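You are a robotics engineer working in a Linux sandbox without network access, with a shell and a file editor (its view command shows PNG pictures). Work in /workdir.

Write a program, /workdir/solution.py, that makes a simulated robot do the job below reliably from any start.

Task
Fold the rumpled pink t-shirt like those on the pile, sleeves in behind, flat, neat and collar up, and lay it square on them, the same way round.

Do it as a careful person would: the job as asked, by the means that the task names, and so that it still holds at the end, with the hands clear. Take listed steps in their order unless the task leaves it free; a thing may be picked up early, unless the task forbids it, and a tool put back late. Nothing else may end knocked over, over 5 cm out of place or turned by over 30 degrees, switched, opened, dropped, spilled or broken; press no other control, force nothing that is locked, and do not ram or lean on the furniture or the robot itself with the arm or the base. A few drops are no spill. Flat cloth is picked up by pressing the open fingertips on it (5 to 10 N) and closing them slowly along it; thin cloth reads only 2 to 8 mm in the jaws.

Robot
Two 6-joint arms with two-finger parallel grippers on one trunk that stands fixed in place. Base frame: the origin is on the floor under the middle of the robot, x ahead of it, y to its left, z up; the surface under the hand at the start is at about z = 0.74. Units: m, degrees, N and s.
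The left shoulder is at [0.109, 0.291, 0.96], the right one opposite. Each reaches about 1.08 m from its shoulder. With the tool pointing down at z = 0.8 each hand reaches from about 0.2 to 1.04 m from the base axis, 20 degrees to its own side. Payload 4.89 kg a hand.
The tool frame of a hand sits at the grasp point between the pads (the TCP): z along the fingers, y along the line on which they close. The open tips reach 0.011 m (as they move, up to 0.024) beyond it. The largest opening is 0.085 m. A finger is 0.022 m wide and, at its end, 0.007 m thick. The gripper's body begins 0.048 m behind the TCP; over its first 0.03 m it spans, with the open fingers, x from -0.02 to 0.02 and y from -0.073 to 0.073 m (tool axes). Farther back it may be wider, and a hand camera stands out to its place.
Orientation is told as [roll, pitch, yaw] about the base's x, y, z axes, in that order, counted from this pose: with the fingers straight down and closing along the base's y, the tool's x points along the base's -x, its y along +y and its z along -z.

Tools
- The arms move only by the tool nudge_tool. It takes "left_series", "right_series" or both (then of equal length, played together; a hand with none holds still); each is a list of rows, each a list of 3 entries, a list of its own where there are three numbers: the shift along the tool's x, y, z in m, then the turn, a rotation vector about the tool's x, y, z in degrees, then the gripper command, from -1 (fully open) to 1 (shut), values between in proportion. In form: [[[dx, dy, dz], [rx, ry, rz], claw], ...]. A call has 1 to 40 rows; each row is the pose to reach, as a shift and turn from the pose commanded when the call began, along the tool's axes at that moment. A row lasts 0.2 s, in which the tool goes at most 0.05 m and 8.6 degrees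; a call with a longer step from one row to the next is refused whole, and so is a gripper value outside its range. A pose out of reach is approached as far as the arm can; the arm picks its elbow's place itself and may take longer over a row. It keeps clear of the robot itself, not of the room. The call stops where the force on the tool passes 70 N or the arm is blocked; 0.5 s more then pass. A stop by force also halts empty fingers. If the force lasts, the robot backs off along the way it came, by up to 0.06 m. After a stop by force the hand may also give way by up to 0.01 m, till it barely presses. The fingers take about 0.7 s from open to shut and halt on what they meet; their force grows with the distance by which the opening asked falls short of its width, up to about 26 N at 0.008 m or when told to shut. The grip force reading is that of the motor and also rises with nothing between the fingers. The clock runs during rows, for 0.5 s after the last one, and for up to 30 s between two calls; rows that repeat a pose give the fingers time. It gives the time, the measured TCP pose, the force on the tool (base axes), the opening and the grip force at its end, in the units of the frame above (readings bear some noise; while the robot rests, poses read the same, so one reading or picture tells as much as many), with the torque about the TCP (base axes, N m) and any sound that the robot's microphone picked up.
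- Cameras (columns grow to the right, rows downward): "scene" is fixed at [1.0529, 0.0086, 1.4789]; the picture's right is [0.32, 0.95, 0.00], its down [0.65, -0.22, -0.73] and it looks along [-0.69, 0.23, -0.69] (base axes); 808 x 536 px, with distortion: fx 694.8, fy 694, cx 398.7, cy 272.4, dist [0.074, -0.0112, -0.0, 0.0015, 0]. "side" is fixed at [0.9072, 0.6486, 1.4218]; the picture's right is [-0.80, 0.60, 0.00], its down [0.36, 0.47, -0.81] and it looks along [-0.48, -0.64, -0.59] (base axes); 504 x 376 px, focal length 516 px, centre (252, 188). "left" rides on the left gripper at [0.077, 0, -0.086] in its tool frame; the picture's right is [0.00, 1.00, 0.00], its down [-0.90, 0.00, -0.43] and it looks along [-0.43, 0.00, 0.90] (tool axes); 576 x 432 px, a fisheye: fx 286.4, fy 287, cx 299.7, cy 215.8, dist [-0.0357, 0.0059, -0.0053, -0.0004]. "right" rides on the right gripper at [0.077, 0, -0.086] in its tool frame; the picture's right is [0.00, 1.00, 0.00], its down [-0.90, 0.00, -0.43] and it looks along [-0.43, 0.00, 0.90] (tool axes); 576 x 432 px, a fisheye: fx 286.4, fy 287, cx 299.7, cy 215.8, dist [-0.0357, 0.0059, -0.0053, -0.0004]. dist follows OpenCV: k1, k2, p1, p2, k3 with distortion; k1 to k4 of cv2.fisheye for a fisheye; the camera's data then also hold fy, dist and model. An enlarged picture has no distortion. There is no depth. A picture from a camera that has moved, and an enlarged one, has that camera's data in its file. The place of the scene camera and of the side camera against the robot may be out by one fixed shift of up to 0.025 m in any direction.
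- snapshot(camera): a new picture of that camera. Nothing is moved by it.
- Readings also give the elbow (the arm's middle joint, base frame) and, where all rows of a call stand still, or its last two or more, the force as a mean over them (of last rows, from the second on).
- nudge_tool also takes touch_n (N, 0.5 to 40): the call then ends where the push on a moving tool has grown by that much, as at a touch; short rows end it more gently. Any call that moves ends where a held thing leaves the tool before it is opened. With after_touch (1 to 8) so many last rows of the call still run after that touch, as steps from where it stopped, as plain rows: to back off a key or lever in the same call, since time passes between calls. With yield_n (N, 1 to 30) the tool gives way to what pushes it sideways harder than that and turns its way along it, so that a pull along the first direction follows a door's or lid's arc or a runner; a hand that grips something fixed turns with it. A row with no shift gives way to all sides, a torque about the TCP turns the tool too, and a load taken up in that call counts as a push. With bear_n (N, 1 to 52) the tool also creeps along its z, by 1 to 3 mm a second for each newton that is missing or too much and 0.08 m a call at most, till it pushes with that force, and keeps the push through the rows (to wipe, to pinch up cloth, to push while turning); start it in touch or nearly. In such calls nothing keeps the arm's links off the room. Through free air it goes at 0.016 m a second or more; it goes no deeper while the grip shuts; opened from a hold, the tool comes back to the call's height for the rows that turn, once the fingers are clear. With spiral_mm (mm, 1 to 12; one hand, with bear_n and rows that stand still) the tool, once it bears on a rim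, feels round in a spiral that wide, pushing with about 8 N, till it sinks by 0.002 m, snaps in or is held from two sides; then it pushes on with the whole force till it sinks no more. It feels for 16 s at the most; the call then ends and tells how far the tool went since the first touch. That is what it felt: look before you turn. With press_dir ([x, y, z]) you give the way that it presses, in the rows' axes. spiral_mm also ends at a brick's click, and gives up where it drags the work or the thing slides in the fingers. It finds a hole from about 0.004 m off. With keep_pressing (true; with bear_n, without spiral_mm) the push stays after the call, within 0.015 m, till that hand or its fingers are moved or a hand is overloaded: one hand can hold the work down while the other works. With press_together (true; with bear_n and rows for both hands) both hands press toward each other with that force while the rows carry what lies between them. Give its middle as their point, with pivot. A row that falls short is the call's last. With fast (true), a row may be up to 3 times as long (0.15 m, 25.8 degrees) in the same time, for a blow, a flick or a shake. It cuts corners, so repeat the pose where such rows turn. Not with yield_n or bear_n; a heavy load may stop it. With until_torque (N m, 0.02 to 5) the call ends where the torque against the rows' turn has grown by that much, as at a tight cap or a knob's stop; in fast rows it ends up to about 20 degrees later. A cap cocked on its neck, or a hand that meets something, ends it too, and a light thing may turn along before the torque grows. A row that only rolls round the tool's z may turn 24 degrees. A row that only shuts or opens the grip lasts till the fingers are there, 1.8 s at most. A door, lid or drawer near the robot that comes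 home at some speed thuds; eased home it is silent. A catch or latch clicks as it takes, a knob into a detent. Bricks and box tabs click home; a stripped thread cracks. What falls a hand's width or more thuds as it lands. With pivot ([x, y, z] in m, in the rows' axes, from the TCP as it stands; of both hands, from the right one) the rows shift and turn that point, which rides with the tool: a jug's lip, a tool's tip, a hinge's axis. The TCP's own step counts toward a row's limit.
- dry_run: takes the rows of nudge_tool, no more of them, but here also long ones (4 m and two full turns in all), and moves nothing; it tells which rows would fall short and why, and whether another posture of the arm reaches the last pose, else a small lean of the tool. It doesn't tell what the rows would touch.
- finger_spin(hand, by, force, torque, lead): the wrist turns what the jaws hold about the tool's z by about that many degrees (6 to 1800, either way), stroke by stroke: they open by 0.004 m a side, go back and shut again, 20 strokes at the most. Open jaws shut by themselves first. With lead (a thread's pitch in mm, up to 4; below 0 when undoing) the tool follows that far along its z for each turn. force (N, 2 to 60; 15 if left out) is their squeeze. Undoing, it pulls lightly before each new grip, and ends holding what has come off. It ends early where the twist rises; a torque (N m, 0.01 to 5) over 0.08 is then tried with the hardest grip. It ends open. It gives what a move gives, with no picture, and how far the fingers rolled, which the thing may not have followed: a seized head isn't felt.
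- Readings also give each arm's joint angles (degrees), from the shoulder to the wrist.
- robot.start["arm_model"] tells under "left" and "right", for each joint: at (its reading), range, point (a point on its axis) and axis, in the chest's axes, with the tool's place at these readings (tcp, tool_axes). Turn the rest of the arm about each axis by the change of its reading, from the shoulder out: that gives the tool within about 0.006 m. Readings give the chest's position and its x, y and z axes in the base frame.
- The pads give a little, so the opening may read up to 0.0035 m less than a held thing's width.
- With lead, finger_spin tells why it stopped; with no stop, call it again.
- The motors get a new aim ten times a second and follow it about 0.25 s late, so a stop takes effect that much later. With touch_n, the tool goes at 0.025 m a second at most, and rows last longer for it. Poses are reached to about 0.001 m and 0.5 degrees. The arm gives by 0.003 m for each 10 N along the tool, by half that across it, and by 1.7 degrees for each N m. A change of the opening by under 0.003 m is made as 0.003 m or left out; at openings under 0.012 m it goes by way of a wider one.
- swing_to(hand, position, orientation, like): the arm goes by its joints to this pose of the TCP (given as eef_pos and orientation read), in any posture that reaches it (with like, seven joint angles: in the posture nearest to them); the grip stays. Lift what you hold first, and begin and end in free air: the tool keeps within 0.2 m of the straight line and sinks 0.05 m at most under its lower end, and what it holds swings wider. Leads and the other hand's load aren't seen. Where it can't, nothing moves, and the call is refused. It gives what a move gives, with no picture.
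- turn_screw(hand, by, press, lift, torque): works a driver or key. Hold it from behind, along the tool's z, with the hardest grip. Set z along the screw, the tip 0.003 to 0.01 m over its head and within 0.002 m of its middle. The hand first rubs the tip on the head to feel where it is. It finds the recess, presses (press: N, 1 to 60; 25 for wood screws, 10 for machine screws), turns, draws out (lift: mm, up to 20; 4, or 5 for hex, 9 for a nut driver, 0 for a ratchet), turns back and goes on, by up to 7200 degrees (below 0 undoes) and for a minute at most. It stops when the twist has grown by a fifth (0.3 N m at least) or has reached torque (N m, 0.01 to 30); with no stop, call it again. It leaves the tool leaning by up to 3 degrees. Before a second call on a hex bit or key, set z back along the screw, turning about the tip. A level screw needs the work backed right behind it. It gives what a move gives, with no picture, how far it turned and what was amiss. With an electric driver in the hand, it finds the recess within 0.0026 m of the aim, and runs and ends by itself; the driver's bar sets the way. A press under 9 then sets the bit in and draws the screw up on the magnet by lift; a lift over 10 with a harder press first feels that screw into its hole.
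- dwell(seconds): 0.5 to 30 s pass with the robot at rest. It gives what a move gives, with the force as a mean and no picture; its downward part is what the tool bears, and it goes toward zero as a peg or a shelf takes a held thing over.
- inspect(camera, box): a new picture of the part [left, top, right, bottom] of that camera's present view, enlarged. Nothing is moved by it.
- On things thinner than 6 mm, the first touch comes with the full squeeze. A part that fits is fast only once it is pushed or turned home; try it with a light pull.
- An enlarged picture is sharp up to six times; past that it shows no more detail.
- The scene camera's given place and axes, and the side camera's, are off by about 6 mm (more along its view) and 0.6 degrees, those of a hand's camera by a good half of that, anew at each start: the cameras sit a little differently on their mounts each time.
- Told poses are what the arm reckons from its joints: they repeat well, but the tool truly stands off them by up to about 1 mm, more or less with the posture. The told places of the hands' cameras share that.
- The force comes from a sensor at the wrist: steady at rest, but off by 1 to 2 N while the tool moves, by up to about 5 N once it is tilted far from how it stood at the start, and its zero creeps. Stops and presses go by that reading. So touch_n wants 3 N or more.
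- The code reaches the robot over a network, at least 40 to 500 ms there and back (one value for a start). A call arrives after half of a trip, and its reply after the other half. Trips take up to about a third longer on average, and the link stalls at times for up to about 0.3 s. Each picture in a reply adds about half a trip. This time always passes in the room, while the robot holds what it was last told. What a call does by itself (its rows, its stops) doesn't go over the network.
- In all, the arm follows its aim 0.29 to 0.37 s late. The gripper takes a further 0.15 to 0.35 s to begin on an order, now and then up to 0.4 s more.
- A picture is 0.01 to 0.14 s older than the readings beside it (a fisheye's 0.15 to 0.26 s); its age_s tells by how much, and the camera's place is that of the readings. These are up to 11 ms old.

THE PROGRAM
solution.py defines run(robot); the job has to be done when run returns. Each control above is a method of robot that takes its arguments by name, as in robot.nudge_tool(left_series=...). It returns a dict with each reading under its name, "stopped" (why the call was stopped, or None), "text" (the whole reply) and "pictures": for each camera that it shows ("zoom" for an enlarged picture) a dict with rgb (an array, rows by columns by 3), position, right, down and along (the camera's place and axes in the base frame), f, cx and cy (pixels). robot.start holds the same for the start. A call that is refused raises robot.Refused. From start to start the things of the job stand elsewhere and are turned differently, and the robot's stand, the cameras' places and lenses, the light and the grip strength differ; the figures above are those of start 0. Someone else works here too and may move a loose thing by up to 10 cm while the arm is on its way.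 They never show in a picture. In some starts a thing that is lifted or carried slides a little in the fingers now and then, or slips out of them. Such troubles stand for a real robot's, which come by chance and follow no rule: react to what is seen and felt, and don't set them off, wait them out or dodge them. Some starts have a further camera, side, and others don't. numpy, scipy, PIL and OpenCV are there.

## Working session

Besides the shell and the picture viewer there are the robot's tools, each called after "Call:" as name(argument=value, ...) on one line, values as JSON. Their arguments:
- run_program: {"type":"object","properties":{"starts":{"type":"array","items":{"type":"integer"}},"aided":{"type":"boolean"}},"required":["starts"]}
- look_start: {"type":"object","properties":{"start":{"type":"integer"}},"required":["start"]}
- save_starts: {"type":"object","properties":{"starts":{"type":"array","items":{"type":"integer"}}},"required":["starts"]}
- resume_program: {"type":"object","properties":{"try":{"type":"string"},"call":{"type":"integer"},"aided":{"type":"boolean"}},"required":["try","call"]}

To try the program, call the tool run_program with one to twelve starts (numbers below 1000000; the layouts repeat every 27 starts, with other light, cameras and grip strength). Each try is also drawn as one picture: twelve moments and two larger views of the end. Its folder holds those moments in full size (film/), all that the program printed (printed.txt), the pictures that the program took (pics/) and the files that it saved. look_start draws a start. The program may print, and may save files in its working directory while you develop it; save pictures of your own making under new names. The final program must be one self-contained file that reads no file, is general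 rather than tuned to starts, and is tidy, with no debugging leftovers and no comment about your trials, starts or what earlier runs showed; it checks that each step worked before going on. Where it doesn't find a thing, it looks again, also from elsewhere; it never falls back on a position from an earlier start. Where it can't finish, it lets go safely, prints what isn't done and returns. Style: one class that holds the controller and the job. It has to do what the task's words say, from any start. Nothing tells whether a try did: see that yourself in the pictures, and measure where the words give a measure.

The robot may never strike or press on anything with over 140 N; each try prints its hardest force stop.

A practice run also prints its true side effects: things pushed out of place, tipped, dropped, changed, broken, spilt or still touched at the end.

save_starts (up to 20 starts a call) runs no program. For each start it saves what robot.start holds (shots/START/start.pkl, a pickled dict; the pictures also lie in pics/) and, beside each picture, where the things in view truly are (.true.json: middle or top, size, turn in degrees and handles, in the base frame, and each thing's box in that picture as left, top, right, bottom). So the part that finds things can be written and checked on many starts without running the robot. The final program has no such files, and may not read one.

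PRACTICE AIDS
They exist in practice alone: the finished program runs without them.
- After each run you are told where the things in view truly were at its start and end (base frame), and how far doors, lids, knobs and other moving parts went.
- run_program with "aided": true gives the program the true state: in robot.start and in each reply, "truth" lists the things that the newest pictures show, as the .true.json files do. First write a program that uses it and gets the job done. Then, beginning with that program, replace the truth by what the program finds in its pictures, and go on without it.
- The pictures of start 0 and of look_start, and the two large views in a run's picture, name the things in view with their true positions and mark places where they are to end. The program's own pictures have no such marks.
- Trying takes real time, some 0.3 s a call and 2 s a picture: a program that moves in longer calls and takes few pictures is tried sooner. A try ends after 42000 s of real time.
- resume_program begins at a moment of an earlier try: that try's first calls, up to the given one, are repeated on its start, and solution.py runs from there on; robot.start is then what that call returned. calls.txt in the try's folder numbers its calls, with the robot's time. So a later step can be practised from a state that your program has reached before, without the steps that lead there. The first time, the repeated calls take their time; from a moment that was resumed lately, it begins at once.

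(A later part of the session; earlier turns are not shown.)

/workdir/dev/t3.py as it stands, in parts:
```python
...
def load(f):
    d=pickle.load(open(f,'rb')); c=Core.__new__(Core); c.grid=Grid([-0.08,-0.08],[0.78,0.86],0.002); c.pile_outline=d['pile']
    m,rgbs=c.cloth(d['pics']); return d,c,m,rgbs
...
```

```bash
cd /workdir; cat dev/m/c.py; cat dev/m/dbg.py
```

```text
    def find_pile(self):
        """Looks down on the pile: its middle, the way its collars point, its outline and the middle of its print."""
        for height, aside in ((0.42, -0.03), (0.56, -0.1)):
            target = self.pile.mean()
            self.move({LEFT: [dict(self.rise(LEFT), opening=OPEN),
                              dict(pose=self.viewpoint(LEFT, target, height, aside), give=AIMED)]}, 0.5)
            pic = self.picture(LEFT)
            grid = make_grid(target - 0.28 - 0.28j, target + 0.28 + 0.28j, 0.002)
            _, pink, white = colours(pic, grid.at, self.pile_top - 0.013)
            self.debug_pile(pic, grid)  #dev
            parts = blobs(opened(solid(pink, 2), 4), 6000)
            if parts:
                break
        else:
            raise RuntimeError("the pile is not in sight")
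        ring = hull(grid.at[min(parts, key=lambda part: abs(grid.at[part].mean() - target))])
        (u, v), (a, b), angle = cv2.minAreaRect(np.c_[ring.real, ring.imag].astype("f4"))
        middle, axis = complex(u, v), along(wrap(angle + 90 * (b > a), 180))
        marks = grid.at[opened(white & fill(grid, ring), 2)]
        mark = marks.mean() if len(marks) > 200 else None
        if mark is not None and dot(mark - middle, axis) > 0.02:
            axis = -axis
        note("pile", np.round(middle, 4), "axis %.1f size %.3f %.3f" % (bearing(axis), max(a, b), min(a, b)), mark)  #dev
        return SimpleNamespace(middle=middle, axis=axis, ring=ring, mark=mark)

    # ---- Spreading the shirt

    def shortfall(self, places, heights):
        """How far the hands fall short of each of these pairs of places."""
        wish = np.tile([self.pose(hand) for hand in BOTH], (len(places), 1, 1))
        wish[..., :3], wish[..., 4:6] = raised(np.array(places), heights), 0
        poses, _ = self.relax(wish, np.tile(HELD, (len(places), 2, 1)))
        return np.linalg.norm((poses - wish)[..., :3], axis=-1).max(1) - np.minimum(self.room(poses).min(-1), 0)

    def string_out(self, hand):
        """Lifts the shirt with one hand and lays it out in a line; gives the grip for its far tip."""
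        other, way, middle = 1 - hand, 1j * self.forward * SIDE[hand], self.centre - 0.02
        top, end = middle - 0.1 * way, middle + 0.2 * way
        yaw = self.pose(hand)[3]
        yaw += np.clip(self.heading(hand, middle) - yaw, -60, 60)
        watch, low = self.viewpoint(other, middle - 0.06 * way, 0.4, 0.12), self.pose(hand)[2]
        self.move({hand: [dict(height=low + 0.003), dict(height=low + 0.02, rows=2), dict(height=low + 0.15),
                          dict(at=top, height=0.52, yaw=yaw, lean=0, give=HELD * [5, 5, 3, 1, 1, 1]), dict(rows=2),
                          dict(height=0.445), dict(at=(top + end) / 2, height=0.28, rows=3),
                          dict(at=end, height=0.115, rows=3)],
                   other: [dict(opening=OPEN, give=FREE), {}, self.rise(other, 0.18),
                           dict(pose=watch, at=middle - 0.36 * way, height=0.31, give=FREE), {}, {}, {},
                           dict(pose=watch, give=AIMED)]}, 0.45, keep=[hand])
        view = self.see([self.picture(other)], 0.008)
        reach = abs(view.cloth - end) * (dot(view.cloth - end, way) < -0.03) if view else np.zeros(1)
        if reach.max() < 0.16:
            raise RuntimeError("the shirt did not trail out")
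        tip = view.cloth[reach.argmax()]
        out = unit(tip - view.cloth[abs(view.cloth - tip) < 0.06].mean())
        return SimpleNamespace(at=tip - 0.025 * out, out=1j * out, play=45)

    def take_heap(self, view):
        """Pinches an outlying part of the shirt, however it lies; gives the hand that holds it."""
        middle = view.cloth.mean()
        spots = view.ring - 0.03 * np.exp(1j * np.angle(view.ring - middle))
        free = (spots.real > 0.02) & (spots.imag > 0.02) & (spots.imag < self.span - 0.035)
        spots = spots[free & lookup(view.grid, view.mask, spots)]
        for spot in spots[np.argsort(-abs(spots - middle))][:240:20]:
            grip = SimpleNamespace(at=spot, out=1j * unit(spot - middle), play=45)
            cost, hand = min((self.stance({hand: grip}, 0.05)[1] + 10 * abs(spot - plane(self.shoulder(hand))), hand)
                             for hand in BOTH)
            if cost < 20:
                self.pinch({hand: grip}, 0.05, floor=0.003, hover=0.08)
                return hand
        raise RuntimeError("no part of the shirt is within reach")

    def funnel(self, hand):
        """From any hold, passes the shirt on by its lowest tips till two corners are held, and lays it out."""
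        for _ in range(2):
            self.pinch({1 - hand: self.string_out(hand)}, 0.05, floor=0.001, hover=0.04, keep=[hand])
            hand = 1 - hand
        twists = [np.clip(self.heading(hand, self.centre) - self.pose(hand)[3], -30, 30) for hand in BOTH]
        self.spread(twists, 0.37, 0.3, complex(self.near + 0.06, self.mid), -1, stretch=0.11)

    def spread(self, twists, gap, length, finish, draw, across=1j, stretch=0.05, drag=0.04):
        """Hangs the shirt between both hands, pulls it taut and lays it down while drawing it toward `finish`."""
        def pair(point):
            return [point + side * across * gap / 2 for side in SIDE]

        middle, half = (self.place(LEFT) + self.place(RIGHT)) / 2, (self.place(LEFT) - self.place(RIGHT)) / 2
        hold = finish - draw * length
        hold = complex(np.clip(hold.real, self.near + 0.08, self.near + 0.26), hold.imag)
        turn, ways = wrap(bearing(across) - bearing(half)), {}
        for hand in BOTH:
            ways[hand] = [dict(height=self.pose(hand)[2] + 0.07)]
            for share, height in ((0.35, 0.55), (0.7, 0.85), (1, 1)):
                arm = unit(half) * along(share * turn) * (abs(half) + min(1, 2 * share) * (gap / 2 - abs(half)))
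                ways[hand].append(dict(at=middle + share * (hold - middle) + SIDE[hand] * arm, lean=0,
                                       height=height * (length + 0.1), yaw=self.pose(hand)[3] + share * twists[hand]))
        self.move(ways, 0.35, keep=BOTH)
        self.move({hand: [dict(at=self.place(hand) + SIDE[hand] * across * stretch)] for hand in BOTH},
                  0.05, keep=BOTH, touch=3)
        gap = abs(self.place(LEFT) - self.place(RIGHT)) - 0.012
        runs = length + drag - np.arange(0, 0.2, 0.02)
        short = self.shortfall([pair(finish - draw * run) for run in runs], length + 0.035)
        run = runs[np.argmin(np.maximum(short, 0.003))]
        note("   gap %.3f run %.3f length %.3f" % (gap, run, length))  #dev
        course = ((run, length + 0.035, 0, 1), (run - 0.04, length - 0.035, 0, 2), (0.05, 0.026, 25, 8), (0, 0.004, 25, 2))
        self.move({hand: [dict(at=pair(finish - draw * back)[hand], height=height, lean=-lean * draw, rows=rows)
                          for back, height, lean, rows in course] for hand in BOTH}, 0.3, keep=BOTH)
        ends = [self.place(hand) for hand in BOTH]
        self.release({hand: 0.028 * draw for hand in BOTH})
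        return ends

    @staticmethod
    def edge_grips(handles, across=1j):
        """Grips for a left and a right handle, with the twists that turn the held edge into line with the hands."""
        return {hand: SimpleNamespace(at=handle.edge - 0.007 * handle.out, out=handle.out, play=25,
                                      twist=wrap(bearing(-SIDE[hand] * across) - bearing(handle.inward)))
                for hand, handle in enumerate(handles)}

    def take_edge(self, grips):
        """Pinches with both hands; gives the twists that their wrists have room for."""
        self.pinch(grips, 0.042)
        wound = [self.pose(hand)[3] - self.heading(hand, self.centre) for hand in BOTH]
        return [np.clip(wound[hand] + grips[hand].twist, -140, 140) - wound[hand] for hand in BOTH]

    def choose_edge(self, view, lay, history):
        """Which edge to lift the shirt by, "hem" or "top", and its handles; None if neither lies open."""
        repeats = {"hem": 0.04 * (history[-1:] == ["hem"]) + 0.15 * (history[-2:] == ["hem"] * 2),
                   "top": 0.05 + 0.25 * (history[-1:] == ["top"])}
        plans = []
        for edge, course in (("hem", (0.03 + 0j, HEM, HEM.real)), ("top", (COLLAR, TIP, 0.15))):
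            handles = sorted((find_handle(view, lay, side, *course) for side in SIDE), key=lambda h: -h.edge.imag)
            apart = handles[LEFT].edge - handles[RIGHT].edge
            cost = (2 if edge == "hem" else 1) * sum(handle.cost for handle in handles) + repeats[edge]
            cost += (abs(apart) < 0.15) + 0.004 * self.stance(self.edge_grips(handles), 0.042)[1]
            plans.append((cost, edge, handles))
        note("   plans", [(p[1], round(p[0], 3), [np.round(h.point, 3) for h in p[2]]) for p in plans])  #dev
        cost, edge, handles = min(plans, key=lambda plan: plan[0])
        self.debug_lay(lay, handles)  #dev
        return (edge, handles) if cost < 0.8 else (None, None)

    def lift_by_top(self, handles):
        """Hangs the shirt by its shoulders and draws it toward the robot, which lays its hem open."""
        gap = abs(handles[LEFT].point - handles[RIGHT].point) - 0.07
        length = (handles[LEFT].point + handles[RIGHT].point).imag / 2 - 0.02
        self.spread(self.take_edge(self.edge_grips(handles)), gap, length, complex(self.near + 0.05, self.mid), -1)

    def lift_by_hem(self, handles, turn_over):
        """Hangs the shirt by its hem and draws it away from the robot, collar near.

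        To turn it over, it is first laid crosswise, so that each hand can take the other's corner.
        """
        gap, length = abs(handles[LEFT].point - handles[RIGHT].point) - 0.07, COLLAR.imag - 0.018
        if turn_over:
            straight = (plane(self.local([0, 0, 0])) + 0.8 * self.forward).imag
            draw, v = min((1j, min(max(straight, 0.42), self.span - 0.07)),
                          (-1j, max(min(straight, self.span - 0.44), 0.06)), key=lambda end: abs(end[1] - straight))
            across = 1j * draw
            ends = self.spread(self.take_edge(self.edge_grips(handles, across)), gap, length,
                               complex(self.near + 0.18, v), draw, across, drag=0.0)
            view, handles = self.look(), []
            for hand in (RIGHT, LEFT):
                outward = unit(draw + SIDE[hand] * across)
                edge, out = corner_at(view, ends[hand] + 0.025 * outward, outward)
                if abs(edge - ends[hand]) > 0.07:
                    raise RuntimeError("the hem is not where it was laid")
                handles.append(SimpleNamespace(edge=edge, out=out, inward=-SIDE[hand] * across))
        self.spread(self.take_edge(self.edge_grips(handles)), gap, length, complex(self.near + length, self.mid), 1)

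    def lay_flat(self):
        """Works the shirt till it lies flat and face down, collar near; gives the view of it and its frame."""
        history, failures = [], 0
        while failures < 6 and self.state["clock"] < TIME_LIMIT - 110:
            if self.state["clock"] > 215: break  #dev
            try:
                view = self.look()
                fits = [fit_pattern(view, folds) for folds in range(3 if view.area > 0.055 else 0)]
                face_up = len(view.print) > 75
                note("   fits", [round(float(f[0]) * 1000, 1) for f in fits], "area %.3f print %d" % (view.area, len(view.print)), history)  #dev
                if view.area > 0.115 and not face_up:
                    origin, across, flaw = flat_frame(view, fits[0][1])
                    placed = abs(wrap(bearing(across) - 90)) < 15 and abs(origin + MIDDLE * across - self.centre) < 0.06
                    if placed and flaw < 1.15 + 0.25 * max(0, history.count("hem") - 1):
                        return view, origin, across
                misfit, lay = min(fits, key=lambda fit: fit[0] + 0.0008 * fit[1].size, default=(np.inf, None))
                edge, handles = self.choose_edge(view, lay, history) if misfit < 0.012 else (None, None)
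                history.append(edge)
                if edge == "hem":
                    corners = laid(lay, PRINT + np.array([0, 0.002, 0.002j]))[0]
                    unfolded = ((corners[2] - corners[0]) / (corners[1] - corners[0] + 1e-9)).imag > 0
                    self.lift_by_hem(handles, face_up and unfolded == (handles[LEFT].point.real > 0))
                elif edge == "top":
                    self.lift_by_top(handles)
                else:
                    self.funnel(self.take_heap(view))
            except RuntimeError as trouble:
                print("Spreading again, as", trouble)
                note("FAILED", trouble)  #dev
                failures += 1
                self.let_go()
        raise RuntimeError("the shirt could not be spread flat")

    # ---- Folding

    def fold_over(self, arcs, floor):
        """Swings the pinched edges over and lays them down; an arc is (start, crease point, goal, twist)."""
        ways, sweeps = {}, {}
        for hand, (start, crease, goal, twist) in arcs.items():
            over, yaw, lag = unit(goal - crease), self.pose(hand)[3], self.place(hand) - start
            sweeps[hand], ways[hand] = 0.025 * over, []
            for angle in (25, 60, 95, 130, 160, 180):
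                swing, share = along(angle), angle / 180
                point = crease + abs(swing.real) * ((start if angle < 90 else goal) - crease)
                ways[hand].append(dict(at=point + lag * max(0, 1 - angle / 50), yaw=yaw + share * twist,
                                       height=0.82 * abs(start - crease) * swing.imag + floor * min(1, 2 * share),
                                       lean=-25 * share * over, rows=2))
        self.move(ways, 0.24, keep=BOTH)
        self.release(sweeps, 0.026)

    def fold_sides(self, view, origin, across):
        """Folds each side with its sleeve onto the shirt's back."""
        def hem_edge(side):
            half = mirrored((view.ring - origin) / across, side)
            level = extreme(half, 1 - 1j).imag + 0.022
            return complex(half[abs(half.imag - level) < 0.004].real.max(), level)

        def on_table(point):
            return origin + mirrored(point, side) * across

        opening, depth, crease = 0.038, 0.023, FOLDED_WIDTH / 2
        seam = unit(TIP - SHOULDER)
        edges = {side: hem_edge(side) for side in SIDE}
        for side in (-1, 1):
            half = mirrored((view.ring - origin) / across, side)
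            sleeve = half[(half.real > 0.165) & (half.imag > 0.2)]
            if not len(sleeve):
                raise RuntimeError("a sleeve is hidden")
            cuff, out = rim_at(view, on_table(sleeve[np.argmin(abs(abs(sleeve - SHOULDER) - 0.1) - 0.2 * sleeve.real)]))
            hem = SimpleNamespace(at=on_table(hem_edge(side) + opening / 2 - depth), out=side * across)
            top = SimpleNamespace(at=cuff + (opening / 2 - depth) * out, out=out,
                                  twist=np.clip(wrap(bearing(across) - bearing(out), 180), -40, 40))
            own = LEFT if side > 0 else RIGHT
            far = min((own, 1 - own), key=lambda hand: 2 * (hand != own) + self.stance({hand: hem, 1 - hand: top}, opening)[1])
            self.pinch({far: hem, 1 - far: top}, opening, steady=True)
            arcs = {}
            for hand, held, pull, shift, twist in (
                    (far, edges[side] - depth, -0.003j, hem_edge(side) - edges[side], 0),
                    (1 - far, SHOULDER + (0.1 - 1j * depth) * seam, 0.003j, 0, top.twist)):
                points = held, complex(crease, held.imag), 2 * crease + 0.008 + mirrored(held, -1) + pull
                arcs[hand] = *(on_table(point + shift) for point in points), twist
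            self.fold_over(arcs, 0.008)
            view = self.look()
            half = mirrored((view.ring - origin) / across, side)
            note("   side", side, [round(half[abs(half.imag - y) < 0.01].real.max(initial=0), 3) for y in np.arange(0.02, 0.41, 0.04)])  #dev
            if half.real.max() > crease + 0.035:
                raise RuntimeError("a side did not fold in")
        return view

    def fold_half(self, view, origin, across):
        """Folds the hem up to the collar."""
        opening, depth = 0.046, 0.032
        ring = (view.ring - origin) / across
        crease = ring.imag.max() - FOLDED_LENGTH
        chest = ring[abs(ring.imag - 0.33) < 0.05].real
        corners = [mirrored(extreme(mirrored(ring, side), 1 - 1j), side) for side in SIDE]
        aside = (chest.max() + chest.min()) / 2 - np.mean(corners).real
        grips, arcs = {}, {}
        for hand, corner in enumerate(corners):
            out = mirrored(along(-45), SIDE[hand])
            held = corner - depth * out
            goal = complex(held.real + aside, 2 * crease - held.imag - 0.012)
            grips[hand] = SimpleNamespace(at=origin + (held + opening / 2 * out) * across, out=out * across,
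                                          lean=-5 * out * across)
            points = held, complex(held.real + aside / 2, crease), goal
            arcs[hand] = *(origin + point * across for point in points), -25 * SIDE[hand]
        self.pinch(grips, opening, floor=0.0005, steady=True)
        self.fold_over(arcs, 0.014)

    # ---- Laying it on the pile

    def measure_packet(self, view):
        """The folded shirt's middle, the way from its collar to its fold, its length and its width."""
        angle = cv2.minAreaRect(np.c_[view.ring.real, view.ring.imag].astype("f4"))[2]
        axis = along(wrap(angle, 90))
        z = view.cloth / axis
        first, last = z.real.min(), np.percentile(z.real, 97) + 0.006
        right, left = np.percentile(z.imag, [5, 95]) + [-0.009, 0.009]
        note("packet", np.round(complex(first + last, left + right) / 2 * axis, 4), "axis %.1f size %.3f %.3f extent %.3f %.3f" % (bearing(axis), last - first, left - right, np.ptp(z.real), np.ptp(z.imag)))  #dev
        if abs(last - first - FOLDED_LENGTH) > 0.04 or abs(left - right - FOLDED_WIDTH) > 0.04:
            raise RuntimeError("the folded shirt is out of shape")
        return complex(first + last, left + right) / 2 * axis, axis, last - first, left - right

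    def put_on_pile(self):
        """Lifts the folded shirt by its fold and lays it on the pile, collar first, which turns it face up."""
        pile = self.find_pile()
        self.set_pile(pile.ring)
        self.pile_top = self.touch_down(LEFT, pile.middle, 0.05)
        note("pile top", self.pile_top)  #dev
        middle, axis, length, width = self.measure_packet(self.look())
        pile.middle += self.pile.mean() - pile.ring.mean()
        opening, depth, lane = 0.056, 0.034, width / 2 - 0.026
        hang = length - depth
        spots = [middle + (length / 2 - depth + 1j * side * lane) * axis for side in SIDE]
        leans = [-10 * axis, (-10 + 25j) * axis]
        self.pinch({hand: SimpleNamespace(at=spots[hand] + opening / 2 * axis, out=axis, lean=leans[hand],
                                          yaw=bearing(axis) + 90, play=8) for hand in BOTH},
                   opening, floor=0.0005, steady=True)
        self.move({hand: [dict(at=spots[hand] - back * axis, height=height, lean=leans[hand] + 10 * axis, rows=2)
                          for back, height in ((0.015, 0.035), (hang - 0.03, hang - 0.015), (hang - 0.01, hang + 0.03))]
                   for hand in BOTH}, 0.24, keep=BOTH)
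        # Where the right hand cannot reach over the pile's far edge, the shirt is laid on a slant.
        ends = np.array([pile.middle + (depth - length / 2 + 1j * side * lane) * pile.axis for side in SIDE])
        first = pile.middle + (length / 2 - 0.5j * width) * pile.axis
        slants = pile.axis * along(-np.arange(0, 39, 3))[:, None]
        hangs = dot(first - ends, slants)
        short = self.shortfall(ends + hangs * slants, self.pile_top + hangs + 0.02)
        best = np.argmin(np.maximum(short, 0.002))
        slant, hangs = slants[best, 0], hangs[best]
        note("   slant %.0f short %.3f" % (bearing(slant / pile.axis), short[best]))  #dev
        ways, turn = {}, bearing(pile.axis / axis)
        for hand in BOTH:
            above = ends[hand] + hangs[hand] * slant
            ways[hand] = [dict(at=self.place(hand) + 0.1 * (above - self.place(hand)), height=self.pile_top + hang + 0.05),
                          dict(at=above, height=self.pile_top + hangs[hand] + 0.04, rows=10,
                               yaw=self.pose(hand)[3] + turn + bearing(slant / pile.axis)),
                          dict(height=self.pile_top + hangs[hand] + 0.015, rows=3)]
        self.move(ways, 0.24, keep=BOTH)
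        ways = {}
        for hand in BOTH:
            backs = np.maximum(hangs[hand] - np.linspace(0.004, hangs.max(), 6), 0)
            ways[hand] = [dict(at=ends[hand] + back * slant, height=self.pile_top + max(back, 0.012), rows=2,
                               lean=leans[hand] * pile.axis / axis + (10 + 6 * k) * pile.axis)
                          for k, back in enumerate(backs)]
        self.move(ways, 0.24, keep=BOTH)
        self.release({hand: -0.04 * pile.axis for hand in BOTH}, 0.034)
        return pile

    def check_pile(self, before):
        """Raises if the shirt does not lie square on the pile."""
        self.move({RIGHT: [dict(pose=self.viewpoint(RIGHT, self.centre, 0.55, 0.2), give=FREE)]}, 0.5)
        self.pile_top += 0.012
        after = self.find_pile()
        z = (after.ring - before.middle) / before.axis
        beyond = max(abs(z.real).max() - FOLDED_LENGTH / 2, abs(z.imag).max() - FOLDED_WIDTH / 2)
        note("beyond %.3f" % beyond, None if after.mark is None or before.mark is None else np.round((after.mark - before.mark) / before.axis, 3))  #dev

    # ---- The job

    def let_go(self):
        """Lays down whatever is held, at the place of work, and opens the hands."""
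        holding = [hand for hand in BOTH if self.holds(hand) and self.pose(hand)[2] > 0.03]
        if holding:
            with suppress(RuntimeError):
                self.string_out(holding[0])
        with suppress(RuntimeError):
            self.move({hand: [dict(opening=max(self.opening[hand], 0.04), give=FIXED), self.rise(hand, 0.2)]
                       for hand in BOTH})

    def run(self):
        self.survey()
        self.feel_table()
        for _ in range(2):
            try:
                view, origin, across = self.lay_flat()
                view = self.fold_sides(view, origin, across)
                self.fold_half(view, origin, across)
                self.check_pile(self.put_on_pile())
                return
            except RuntimeError as trouble:
                print("Starting again, as", trouble)
                note("FAILED", trouble)  #dev
                self.let_go()
                if self.state["clock"] > 150:  #dev
                    return  #dev


def run(robot):
    ShirtFolder(robot).run()


import pickle, time, traceback
np.set_printoptions(legacy='1.25', suppress=True)
T0, SAVED, LAST = time.time(), [0], {}


def note(*a):
    with open("log.txt", "a") as f:
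        print(*a, file=f)


def _plan(self, wish, eased):
    d = abs(eased - wish).max(0)
    r = self.room(eased)
    LAST["plan"] = " dev%s room %.3f#%d" % (np.round(np.r_[1000 * d[:, :3].max(1), d[:, 3:6].max(1)]).astype(int).tolist(), r.min(), r.min(0).argmin())


def _move(self, part):
    who = [f.name for f in traceback.extract_stack()[-4:-2]]
    s = "%-22s t=%.1f r=%.0f n=%d" % ("/".join(who)[-22:], self.state["clock"], time.time() - T0, len(part))
    for h in BOTH:
        q = self.pose(h)
        s += " | %.3f %.3f %.3f %d %d %d F%.0f w%.1f" % (*q[:3], *np.round(q[3:6]), self.state[NAMES[h] + "_force"][2], 1000 * self.state[NAMES[h] + "_grip_width"])
    off = max(np.linalg.norm((self.pose(h) - part[-1, h])[:3]) for h in BOTH)
    stop = self.state["stopped"] or ""
    note(s + LAST.pop("plan", ""), "off %.3f" % off if off > 0.004 else "", "touch" if "changed by" in stop else stop[:150])
    if who[-1] in ("spread", "fold_over", "put_on_pile") or who[-1] == "release" and who[0] == "put_on_pile":
        _side(self, who[-1])
    for l in self.state["text"].split("\n"):
        if "out of reach" in l or "would" in l or "sound" in l.lower():
            note("      TEXT", l[:260])


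def _keep(self, tag, pics):
    keys = lies = None
    for t in self.state.get("truth", []):
        if t["name"] == "pink t-shirt":
            keys, lies = np.array([self.local(p) for p in t["own_corners"] + [t["neck"]]]), t["lies_open"]
    name = "k%02d_%s" % (SAVED[0], tag)
    SAVED[0] += 1
    note("  keep", name, lies, "" if keys is None else np.round(keys, 3).tolist())
    pickle.dump(dict(pics=pics, keys=keys, origin=self.origin, axes=self.axes, pile=self.pile, truth=self.state.get("truth")), open(name + ".pkl", "wb"))
    return name


def _px(grid, z):
    z = (z - grid.low) / grid.cell
    return int(round(z.imag)), int(round(z.real))


def _view(self, pics, view):
    name = _keep(self, traceback.extract_stack()[-4].name if len(pics) == 2 else "tip", pics)
    im = top_view(pics[0], self.grid.at, 0.004)
    if view:
        im[grown(view.mask, 1) & ~view.mask] = (0, 255, 0)
    LAST["im"], LAST["name"] = im, name
    cv2.imwrite(name + ".jpg", im[::-1, ::-1, ::-1])


def _lay(self, lay, handles):
    im = LAST["im"]
    for z in laid(lay, resample(whole(HEM, ARMPIT, CUFF, TIP, SHOULDER, COLLAR, NECK), 200))[0]:
        cv2.circle(im, _px(self.grid, z), 0, (0, 0, 0), -1)
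    for h in handles:
        cv2.line(im, _px(self.grid, h.edge + 0.014 * h.out), _px(self.grid, h.edge - 0.028 * h.out), (255, 255, 0), 2)
    cv2.imwrite(LAST["name"] + ".jpg", im[::-1, ::-1, ::-1])


def _pile(self, pic, grid):
    cv2.imwrite(_keep(self, "pile", [pic]) + ".jpg", top_view(pic, grid.at, self.pile_top - 0.013)[::-1, ::-1, ::-1])


def _side(self, tag):
    pic = self.robot.snapshot(camera="scene")["pictures"]["scene"]
    cv2.imwrite("s%02d_%03d_%s.jpg" % (SAVED[0], self.state["clock"], tag), pic["rgb"][..., ::-1])


ShirtFolder.debug_plan, ShirtFolder.debug_move, ShirtFolder.debug_view = _plan, _move, _view
ShirtFolder.debug_lay, ShirtFolder.debug_pile, ShirtFolder.debug_side = _lay, _pile, _side


def run(robot):
    try:
        ShirtFolder(robot).run()
    except Exception:
        note(traceback.format_exc())
```

```bash
cd /workdir; export OMP_NUM_THREADS=1; cat dev/stages.py; cat dev/last.py; python3 dev/stages.py runs/011_start0 runs/011_start2 runs/011_start14 runs/011_start11; ls runs/011_start2 runs/011_start2/film
```

```text
import sys,os,glob,pickle,importlib.util,numpy as np,cv2
sys.path.insert(0,'/workdir/dev'); from mont import mont
sp=importlib.util.spec_from_file_location('sol','/workdir/solution.py'); m=importlib.util.module_from_spec(sp); sp.loader.exec_module(m)
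def view(f,wu,wv,h=.004,cam=0,c=None,cell=.001):
    d=pickle.load(open(f,'rb')); pic=d['pics'][min(cam,len(d['pics'])-1)]
    if c is None:
        k=m.plane(d['keys']); c=complex((k.real.max()+k.real.min())/2,(k.imag.max()+k.imag.min())/2)
    g=m.make_grid(c-complex(wu,wv)/2,c+complex(wu,wv)/2,cell); im=m.top_view(pic,g.at,h).copy()
    if d['keys'] is not None:
        for z,col in zip(m.plane(d['keys']),((255,0,0),(255,128,0),(0,0,255),(0,200,255),(255,255,0))):
            z=(z-g.low)/cell; cv2.circle(im,(int(z.imag),int(z.real)),3,col,-1)
    im=im[::-1,::-1,::-1].copy(); cv2.putText(im,f.split('_start')[-1][:8],(2,14),0,.5,(0,255,255)); return im
if __name__=='__main__':
    rows=[]
    for d in sys.argv[1:]:
        fs=sorted(glob.glob(d+'/k*.pkl')); i=[k for k,f in enumerate(fs) if 'fold_sides' in f][0]
        row=[view(fs[i-1],.48,.52)]
        for f in fs[i:]:
            if 'fold_sides' in f: row.append(view(f,.48,.40 if len(row)==1 else .28))
            elif 'pile.pkl' in f and 'put_on' not in f:
                if f==fs[-1]: row.append(view(f,.34,.30,.045,c=pickle.load(open(f,'rb'))['pile'].mean()))
            else: 
                k=m.plane(pickle.load(open(f,'rb'))['keys']); row.append(view(f,.34,.30,.01,c=k[4]+.11))
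        rows.append(row)
    mont(rows,'/workdir/pics/a.png',400)
import sys,glob; sys.path.insert(0,'/workdir/dev'); from mont import mont
import cv2
def crop(f,a,b,c,d):
    im=cv2.imread(f)[a:b,c:d].copy(); im=cv2.resize(im,None,fx=2,fy=2,interpolation=cv2.INTER_CUBIC); cv2.putText(im,f.split('_start')[-1][:8],(2,16),0,.6,(0,255,255)); return im
ims=[crop(sorted(glob.glob(d+'/k*pile.jpg'))[-1],55,225,60,220) for d in sys.argv[1:] if glob.glob(d+'/k*pile.jpg')]
mont([ims[:6],ims[6:]],'/workdir/pics/a.png',340)
runs/011_start2:
calls.txt
film
film.png
k00_lay_flat.jpg
k00_lay_flat.pkl
k01_tip.jpg
k01_tip.pkl
k02_tip.jpg
k02_tip.pkl
k03_lay_flat.jpg
k03_lay_flat.pkl
k04_lay_flat.jpg
k04_lay_flat.pkl
k05_lift_by_hem.jpg
k05_lift_by_hem.pkl
k06_lay_flat.jpg
k06_lay_flat.pkl
k07_lay_flat.jpg
k07_lay_flat.pkl
k08_fold_sides.jpg
k08_fold_sides.pkl
k09_fold_sides.jpg
k09_fold_sides.pkl
k10_pile.jpg
k10_pile.pkl
k11_put_on_pile.jpg
k11_put_on_pile.pkl
k12_pile.jpg
k12_pile.pkl
log.txt
pics
printed.txt
s03_048_spread.jpg
s03_052_spread.jpg
s03_056_spread.jpg
s04_070_spread.jpg
s04_073_spread.jpg
s04_077_spread.jpg
s05_092_spread.jpg
s05_094_spread.jpg
s05_098_spread.jpg
s06_111_spread.jpg
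s06_113_spread.jpg
s06_118_spread.jpg
s07_131_spread.jpg
s07_134_spread.jpg
s07_138_spread.jpg
s08_152_fold_over.jpg
s09_166_fold_over.jpg
s10_181_fold_over.jpg
s12_201_put_on_pile.jpg
s12_206_put_on_pile.jpg
s12_210_put_on_pile.jpg
s12_212_release.jpg
solution.py

runs/011_start2/film:
00_0s.png
01_24s.png
02_49s.png
03_56s.png
04_74s.png
05_92s.png
06_111s.png
07_131s.png
08_153s.png
09_177s.png
10_202s.png
11_218s.png
```

View /workdir/pics/a.png

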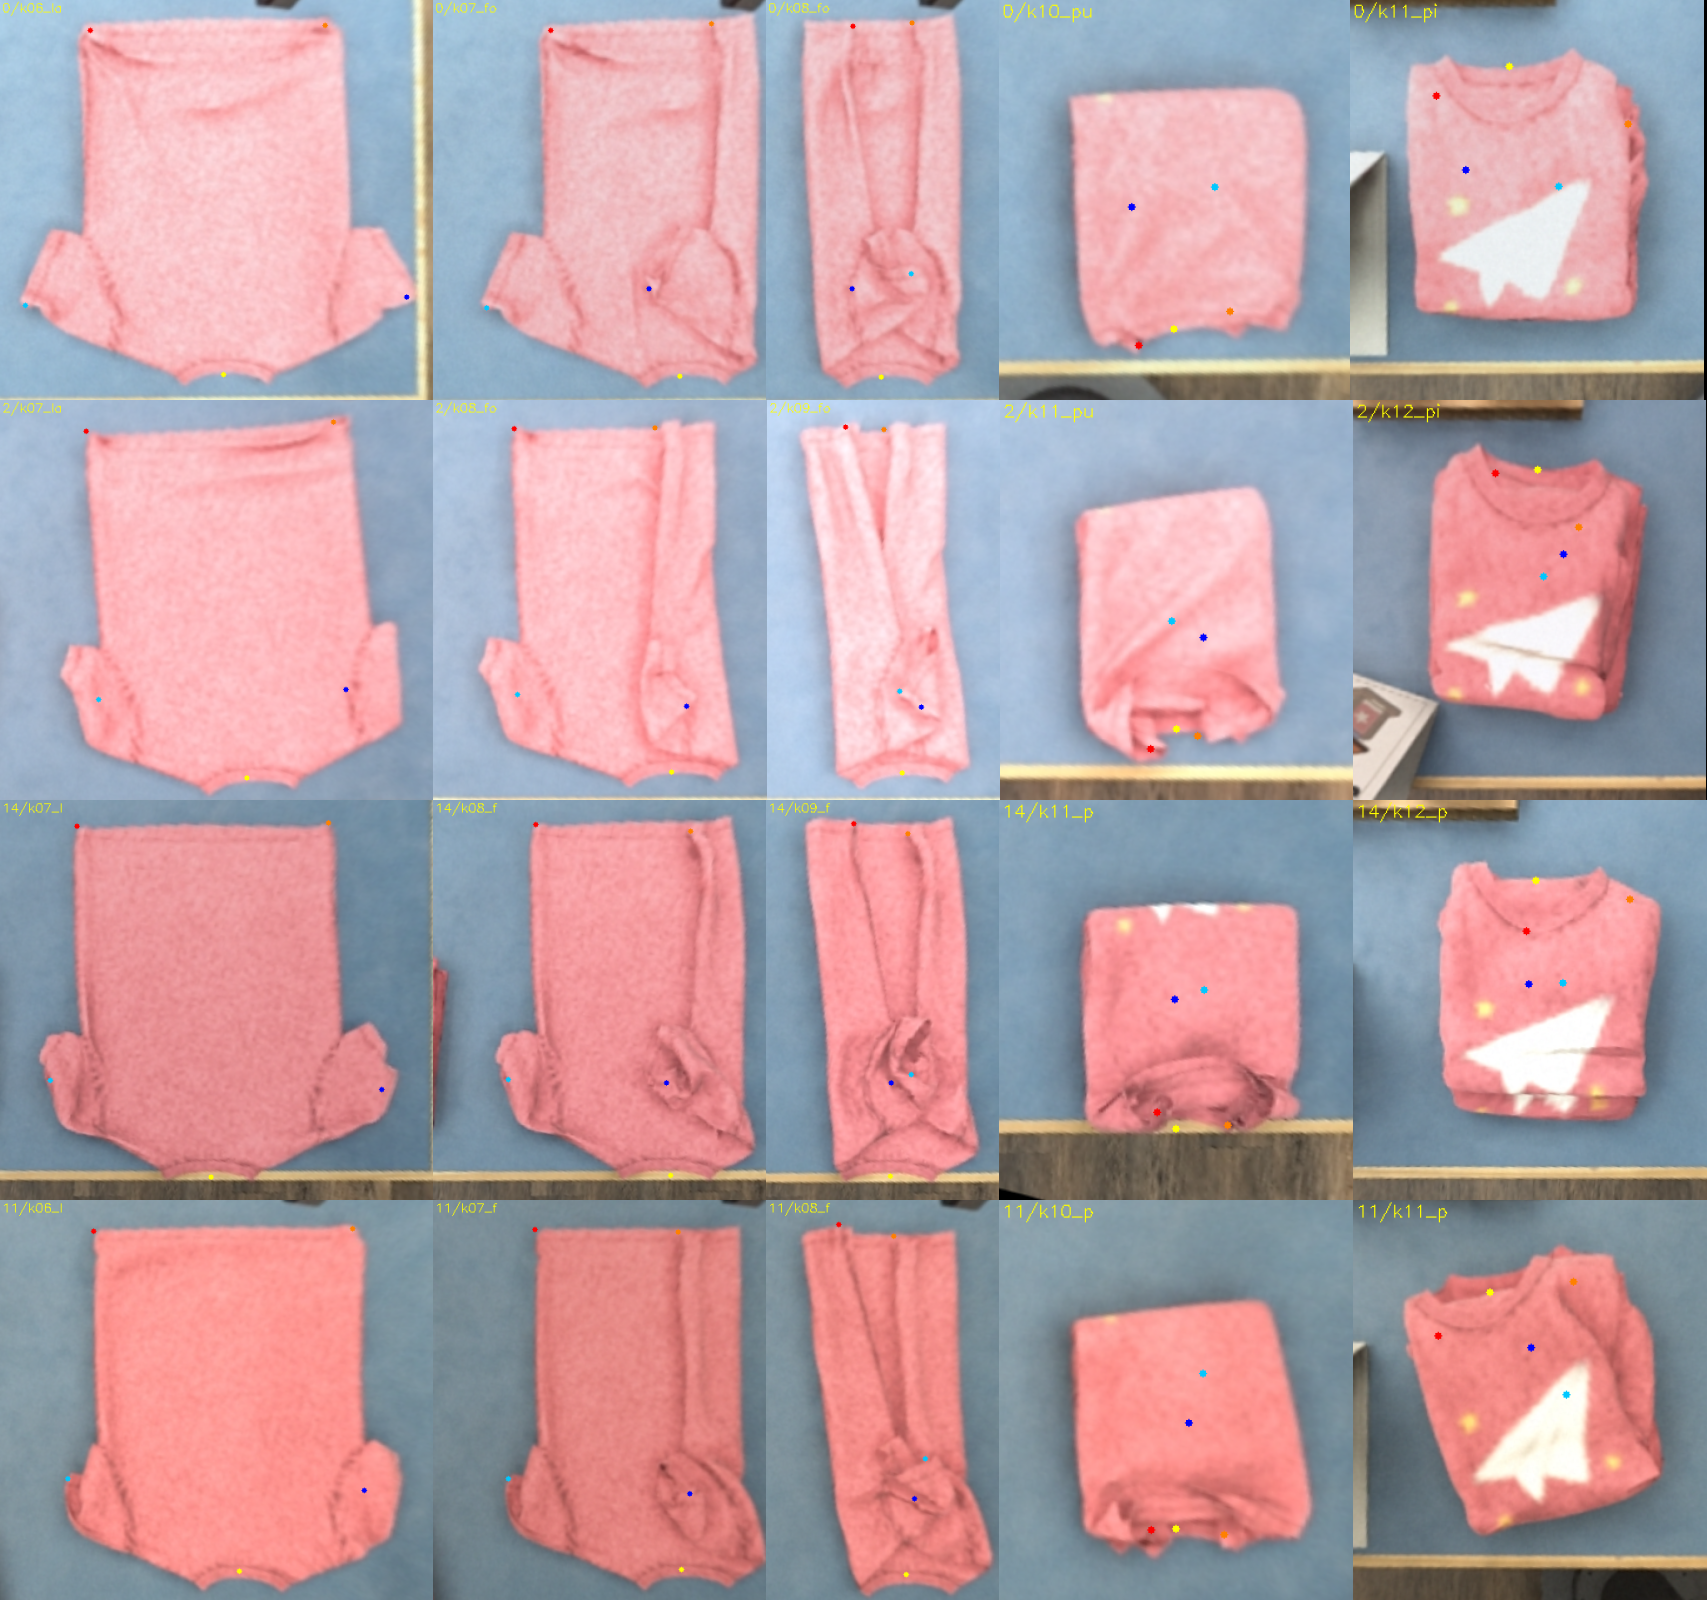

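View /workdir/runs/011_start0/film.png

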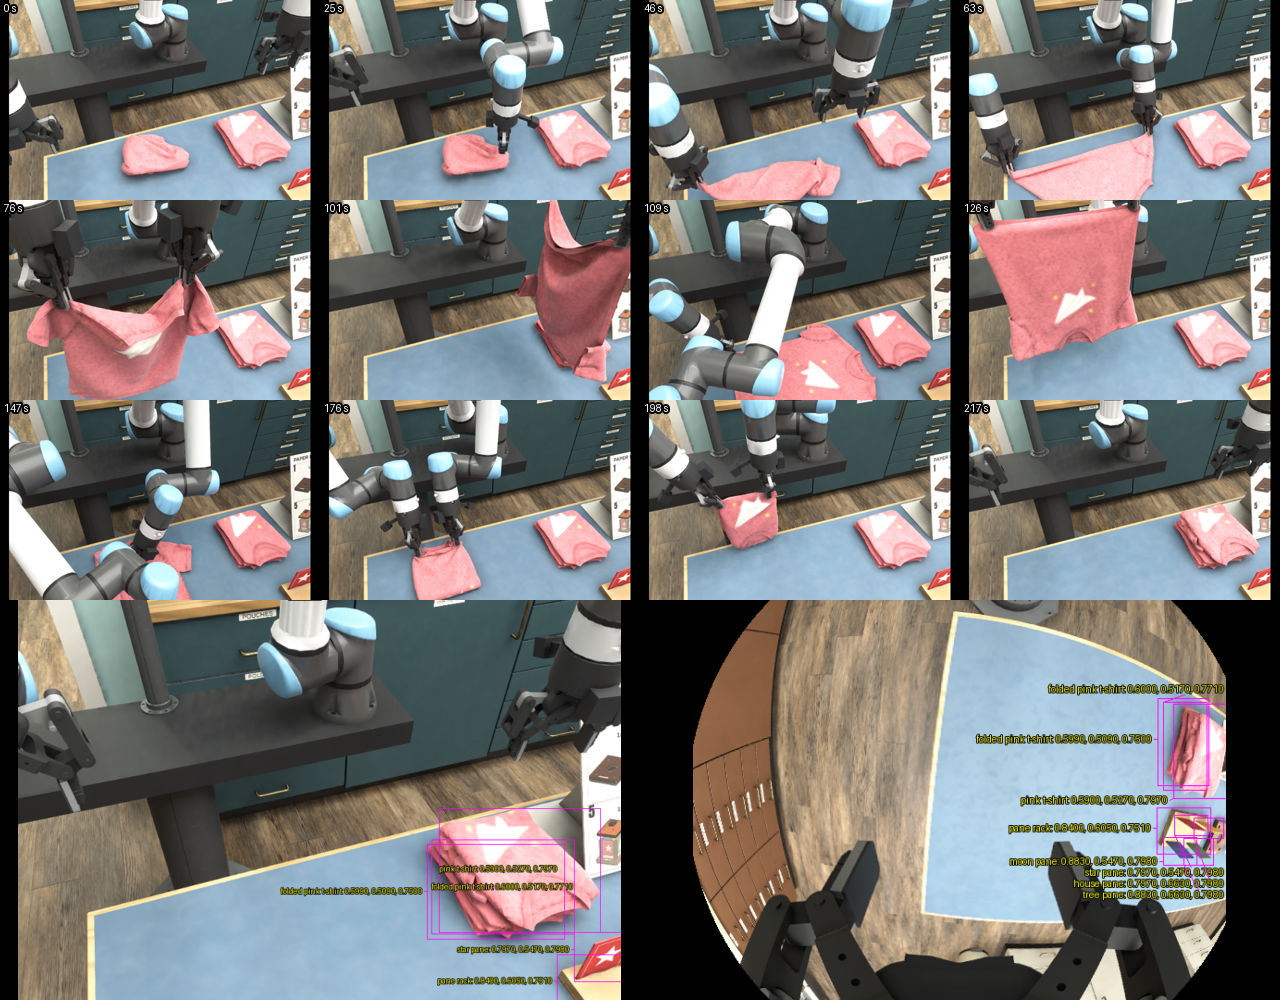

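```bash
cd /workdir; export OMP_NUM_THREADS=1; tail -32 runs/011_start2/log.txt | cut -c1-230; python3 - <<'E'
import pickle,glob
for s in (2,3,5):
    print('start',s)
    for f in sorted(glob.glob(f'runs/011_start{s}/k*.pkl')):
        d=pickle.load(open(f,'rb'))
        print(f.split('/')[-1], [(t['name'][:10], t.get('centre') or t.get('top'), t.get('turn')) for t in d['truth'] if 'pink t-shirt'!=t['name']])
E
```

```text
fold_over/release      t=169.0 r=5231 n=5 | 0.439 0.351 0.076 -15 25 16 F0 w25.6 | 0.143 0.258 0.074 5 1 25 F0 w26.0 dev[0, 0, 4, 0] room 0.009#0  
fold_sides/look        t=172.4 r=5237 n=5 | 0.217 0.528 0.455 -8 0 0 F0 w85.2 | 0.218 0.126 0.452 8 0 0 F-0 w85.2 dev[0, 0, 1, 0] room 0.012#0  
  keep k09_fold_sides 0.43 [[0.451, 0.362, 0.018], [0.448, 0.316, 0.015], [0.115, 0.271, 0.01], [0.134, 0.297, 0.032], [0.036, 0.294, 0.002]]
   side 1 [0.08, 0.077, 0.077, 0.076, 0.073, 0.07, 0.072, 0.074, 0.074, 0.073]
   stance [[0.436, 0.407, 0.001, -36.825, 16.394, -4.598, 0.046], [0.443, 0.25, 0.001, 45.795, 19.676, 4.095, 0.046]] 1.9
fold_half/pinch        t=174.8 r=5247 n=6 | 0.437 0.405 0.031 -37 17 -5 F-0 w46.4 | 0.443 0.248 0.030 45 20 4 F0 w46.4 dev[1, 1, 1, 1] room 0.009#12  
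fold_half/pinch        t=177.4 r=5312 n=9 | 0.422 0.389 0.002 -37 17 -5 F4 w4.0 | 0.426 0.266 0.002 46 20 4 F1 w1.9 dev[0, 0, 0, 0] room 0.009#12  
fold_half/fold_over    t=181.4 r=5451 n=16 | 0.068 0.357 0.013 -62 10 23 F2 w4.0 | 0.086 0.235 0.014 71 10 -23 F2 w1.9 dev[0, 0, 7, 6] room 0.010#12  
fold_over/release      t=183.2 r=5521 n=5 | 0.041 0.355 0.082 -62 10 23 F0 w26.0 | 0.059 0.233 0.083 71 10 -23 F-0 w26.0 dev[0, 0, 0, 0] room 0.031#24  
put_on_pile/find_pile  t=185.3 r=5550 n=6 | 0.203 0.680 0.317 -8 -5 0 F1 w85.2 | 0.060 0.233 0.083 71 10 -23 F-0 w26.0 dev[0, 0, 0, 0] room 0.031#24  
  keep k10_pile 0.22 [[0.019, 0.316, 0.021], [0.03, 0.276, 0.014], [0.114, 0.271, 0.008], [0.128, 0.298, 0.025], [0.036, 0.294, 0.002]]
pile (0.1843+0.7158j) axis -3.8 size 0.224 0.190 (0.12591689753122182+0.7150795635318312j)
put_on_pile/touch_down t=187.0 r=5556 n=4 | 0.185 0.716 0.080 24 -20 11 F0 w50.4 | 0.059 0.233 0.083 71 10 -23 F0 w26.0 dev[0, 0, 0, 0] room 0.057#9  
put_on_pile/touch_down t=190.3 r=5567 n=14 | 0.185 0.716 0.037 24 -20 10 F4 w50.4 | 0.059 0.233 0.083 71 10 -23 F0 w26.0 dev[0, 0, 0, 0] room 0.003#10 off 0.012 touch
put_on_pile/touch_down t=191.6 r=5573 n=3 | 0.185 0.715 0.249 24 -20 10 F1 w50.4 | 0.059 0.233 0.083 71 10 -23 F0 w26.0 dev[0, 0, 0, 0] room 0.064#16  
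pile top 0.03777108422299074
put_on_pile/look       t=193.4 r=5578 n=5 | 0.218 0.530 0.454 -8 0 0 F0 w85.2 | 0.216 0.126 0.454 8 1 0 F0 w85.2 dev[0, 0, 0, 0] room 0.030#0  
  keep k11_put_on_pile 0.22 [[0.019, 0.316, 0.021], [0.03, 0.276, 0.014], [0.114, 0.271, 0.008], [0.128, 0.298, 0.025], [0.036, 0.294, 0.002]]
packet (0.1204+0.2976j) axis 6.3 size 0.225 0.167 extent 0.227 0.177
   stance [[0.22, 0.366, 0.001, 96.362, -0.79, 10.003, 0.056], [0.233, 0.252, 0.001, 96.323, 25.591, 9.998, 0.056]] 0.0
put_on_pile/pinch      t=196.1 r=5597 n=8 | 0.220 0.366 0.032 97 -1 10 F1 w56.9 | 0.230 0.254 0.029 97 26 10 F1 w55.9 dev[0, 0, 0, 0] room 0.014#24  
put_on_pile/pinch      t=199.3 r=5738 n=9 | 0.193 0.363 0.004 97 -1 10 F10 w8.4 | 0.205 0.249 0.001 96 26 10 F2 w6.5 dev[0, 0, 0, 0] room 0.015#24  
run/put_on_pile        t=201.8 r=5904 n=9 | 0.011 0.343 0.216 97 0 0 F0 w7.6 | 0.025 0.229 0.221 97 25 0 F-1 w6.5 dev[0, 0, 0, 0] room 0.013#24 off 0.005 
   slant 0 short 0.000
run/put_on_pile        t=206.3 r=6132 n=17 | 0.303 0.764 0.245 86 0 0 F1 w7.6 | 0.294 0.651 0.244 67 50 -10 F-0 w6.5 dev[0, 0, 0, 27] room 0.007#12  
run/put_on_pile        t=210.8 r=6378 n=17 | 0.110 0.779 0.049 86 1 -35 F3 w7.2 | 0.102 0.666 0.052 67 34 -20 F1 w6.0 dev[0, 0, 12, 24] room 0.007#10  
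put_on_pile/release    t=212.6 r=6455 n=5 | 0.066 0.782 0.117 86 0 -35 F0 w34.3 | 0.059 0.668 0.120 67 34 -20 F0 w34.0 dev[0, 0, 0, 0] room 0.013#10  
run/check_pile         t=214.8 r=6468 n=7 | 0.066 0.783 0.118 86 0 -35 F-1 w34.3 | 0.215 0.127 0.453 8 1 0 F0 w85.2 dev[0, 0, 0, 0] room 0.013#10  
check_pile/find_pile   t=217.8 r=6476 n=7 | 0.192 0.687 0.315 -8 -4 0 F0 w84.8 | 0.215 0.126 0.453 8 0 0 F0 w85.2 dev[0, 0, 0, 0] room 0.014#10  
  keep k12_pile 0.22 [[0.276, 0.748, 0.048], [0.23, 0.677, 0.049], [0.207, 0.69, 0.075], [0.188, 0.707, 0.057], [0.279, 0.712, 0.043]]
pile (0.1817+0.7171j) axis -5.8 size 0.226 0.185 (0.1298849671565579+0.7157259297317926j)
beyond 0.004 (0.004+0.001j)
start 2
k00_lay_flat.pkl []
k01_tip.pkl [('folded pin', [0.725, 0.391, 0.771], None), ('folded pin', [0.723, 0.379, 0.75], None), ('star pane', [0.897, 0.397, 0.798], None), ('moon pane', [0.983, 0.397, 0.798], None), ('pane rack', [0.94, 0.455, 0.751], None), ('house pane', [0.897, 0.513, 0.798], None), ('tree pane', [0.983, 0.513, 0.798], None)]
k02_tip.pkl [('folded pin', [0.725, 0.391, 0.771], None), ('star pane', [0.897, 0.397, 0.798], None), ('folded pin', [0.723, 0.379, 0.75], None), ('moon pane', [0.983, 0.397, 0.798], None), ('house pane', [0.897, 0.513, 0.798], None), ('pane rack', [0.94, 0.455, 0.751], None)]
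k03_lay_flat.pkl []
k04_lay_flat.pkl []
k05_lift_by_hem.pkl []
k06_lay_flat.pkl []
k07_lay_flat.pkl []
k08_fold_sides.pkl []
k09_fold_sides.pkl []
k10_pile.pkl [('folded pin', [0.725, 0.391, 0.771], None), ('star pane', [0.897, 0.397, 0.798], None), ('folded pin', [0.723, 0.379, 0.75], None), ('house pane', [0.897, 0.513, 0.798], None), ('moon pane', [0.983, 0.397, 0.798], None), ('pane rack', [0.94, 0.455, 0.751], None), ('tree pane', [0.983, 0.513, 0.798], None)]
k11_put_on_pile.pkl []
k12_pile.pkl [('folded pin', [0.725, 0.391, 0.771], None), ('folded pin', [0.723, 0.379, 0.75], None), ('star pane', [0.897, 0.397, 0.798], None), ('house pane', [0.897, 0.513, 0.798], None), ('moon pane', [0.983, 0.397, 0.798], None), ('pane rack', [0.94, 0.455, 0.751], None), ('tree pane', [0.983, 0.513, 0.798], None), ('leaflet', [0.589, 0.71, 0.873], None)]
start 3
k00_lay_flat.pkl []
k01_tip.pkl [('folded pin', [0.459, 0.304, 0.771], None), ('folded pin', [0.455, 0.295, 0.75], None), ('star pane', [0.647, 0.397, 0.798], None), ('moon pane', [0.733, 0.397, 0.798], None), ('pane rack', [0.69, 0.455, 0.751], None), ('house pane', [0.647, 0.513, 0.798], None), ('tree pane', [0.733, 0.513, 0.798], None)]
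k02_tip.pkl [('folded pin', [0.459, 0.304, 0.771], None), ('star pane', [0.647, 0.397, 0.798], None), ('folded pin', [0.455, 0.295, 0.75], None), ('moon pane', [0.733, 0.397, 0.798], None)]
k03_lay_flat.pkl []
k04_lay_flat.pkl []
k05_lift_by_hem.pkl []
k06_lay_flat.pkl []
k07_lay_flat.pkl []
k08_fold_sides.pkl []
start 5
k00_lay_flat.pkl [('moon pane', [0.683, 0.347, 0.798], None), ('star pane', [0.597, 0.347, 0.798], None)]
k01_tip.pkl [('star pane', [0.597, 0.347, 0.798], None), ('moon pane', [0.683, 0.347, 0.798], None), ('folded pin', [0.381, 0.322, 0.771], None), ('pane rack', [0.64, 0.405, 0.751], None), ('folded pin', [0.38, 0.314, 0.75], None), ('house pane', [0.597, 0.463, 0.798], None), ('tree pane', [0.683, 0.463, 0.798], None)]
k02_tip.pkl [('star pane', [0.597, 0.347, 0.798], None), ('moon pane', [0.683, 0.347, 0.798], None), ('pane rack', [0.64, 0.405, 0.751], None), ('house pane', [0.597, 0.463, 0.798], None), ('tree pane', [0.683, 0.463, 0.798], None), ('folded pin', [0.381, 0.322, 0.771], None), ('folded pin', [0.38, 0.314, 0.75], None)]
k03_lay_flat.pkl [('moon pane', [0.683, 0.347, 0.798], None), ('star pane', [0.597, 0.347, 0.798], None)]
k04_lay_flat.pkl [('moon pane', [0.683, 0.347, 0.798], None), ('star pane', [0.597, 0.347, 0.798], None)]
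k05_lift_by_hem.pkl [('moon pane', [0.683, 0.347, 0.798], None), ('star pane', [0.597, 0.347, 0.798], None)]
k06_lay_flat.pkl [('moon pane', [0.683, 0.347, 0.798], None), ('star pane', [0.597, 0.347, 0.798], None)]
k07_fold_sides.pkl [('moon pane', [0.683, 0.347, 0.798], None), ('star pane', [0.597, 0.347, 0.798], None)]
k08_fold_sides.pkl [('moon pane', [0.683, 0.347, 0.798], None), ('star pane', [0.597, 0.347, 0.798], None)]
k09_pile.pkl [('folded pin', [0.357, 0.339, 0.771], None), ('folded pin', [0.365, 0.32, 0.75], None), ('star pane', [0.597, 0.347, 0.798], None), ('house pane', [0.597, 0.463, 0.798], None), ('moon pane', [0.683, 0.347, 0.798], None), ('pane rack', [0.64, 0.405, 0.751], None), ('tree pane', [0.683, 0.463, 0.798], None), ('leaflet', [0.346, 0.67, 0.873], None)]
k10_put_on_pile.pkl [('moon pane', [0.683, 0.347, 0.798], None), ('star pane', [0.597, 0.347, 0.798], None)]
k11_pile.pkl [('folded pin', [0.357, 0.339, 0.771], None), ('folded pin', [0.365, 0.32, 0.75], None), ('star pane', [0.597, 0.347, 0.798], None), ('house pane', [0.597, 0.463, 0.798], None), ('moon pane', [0.683, 0.347, 0.798], None), ('pane rack', [0.64, 0.405, 0.751], None), ('leaflet', [0.346, 0.67, 0.873], None), ('tree pane', [0.683, 0.463, 0.798], None)]
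```

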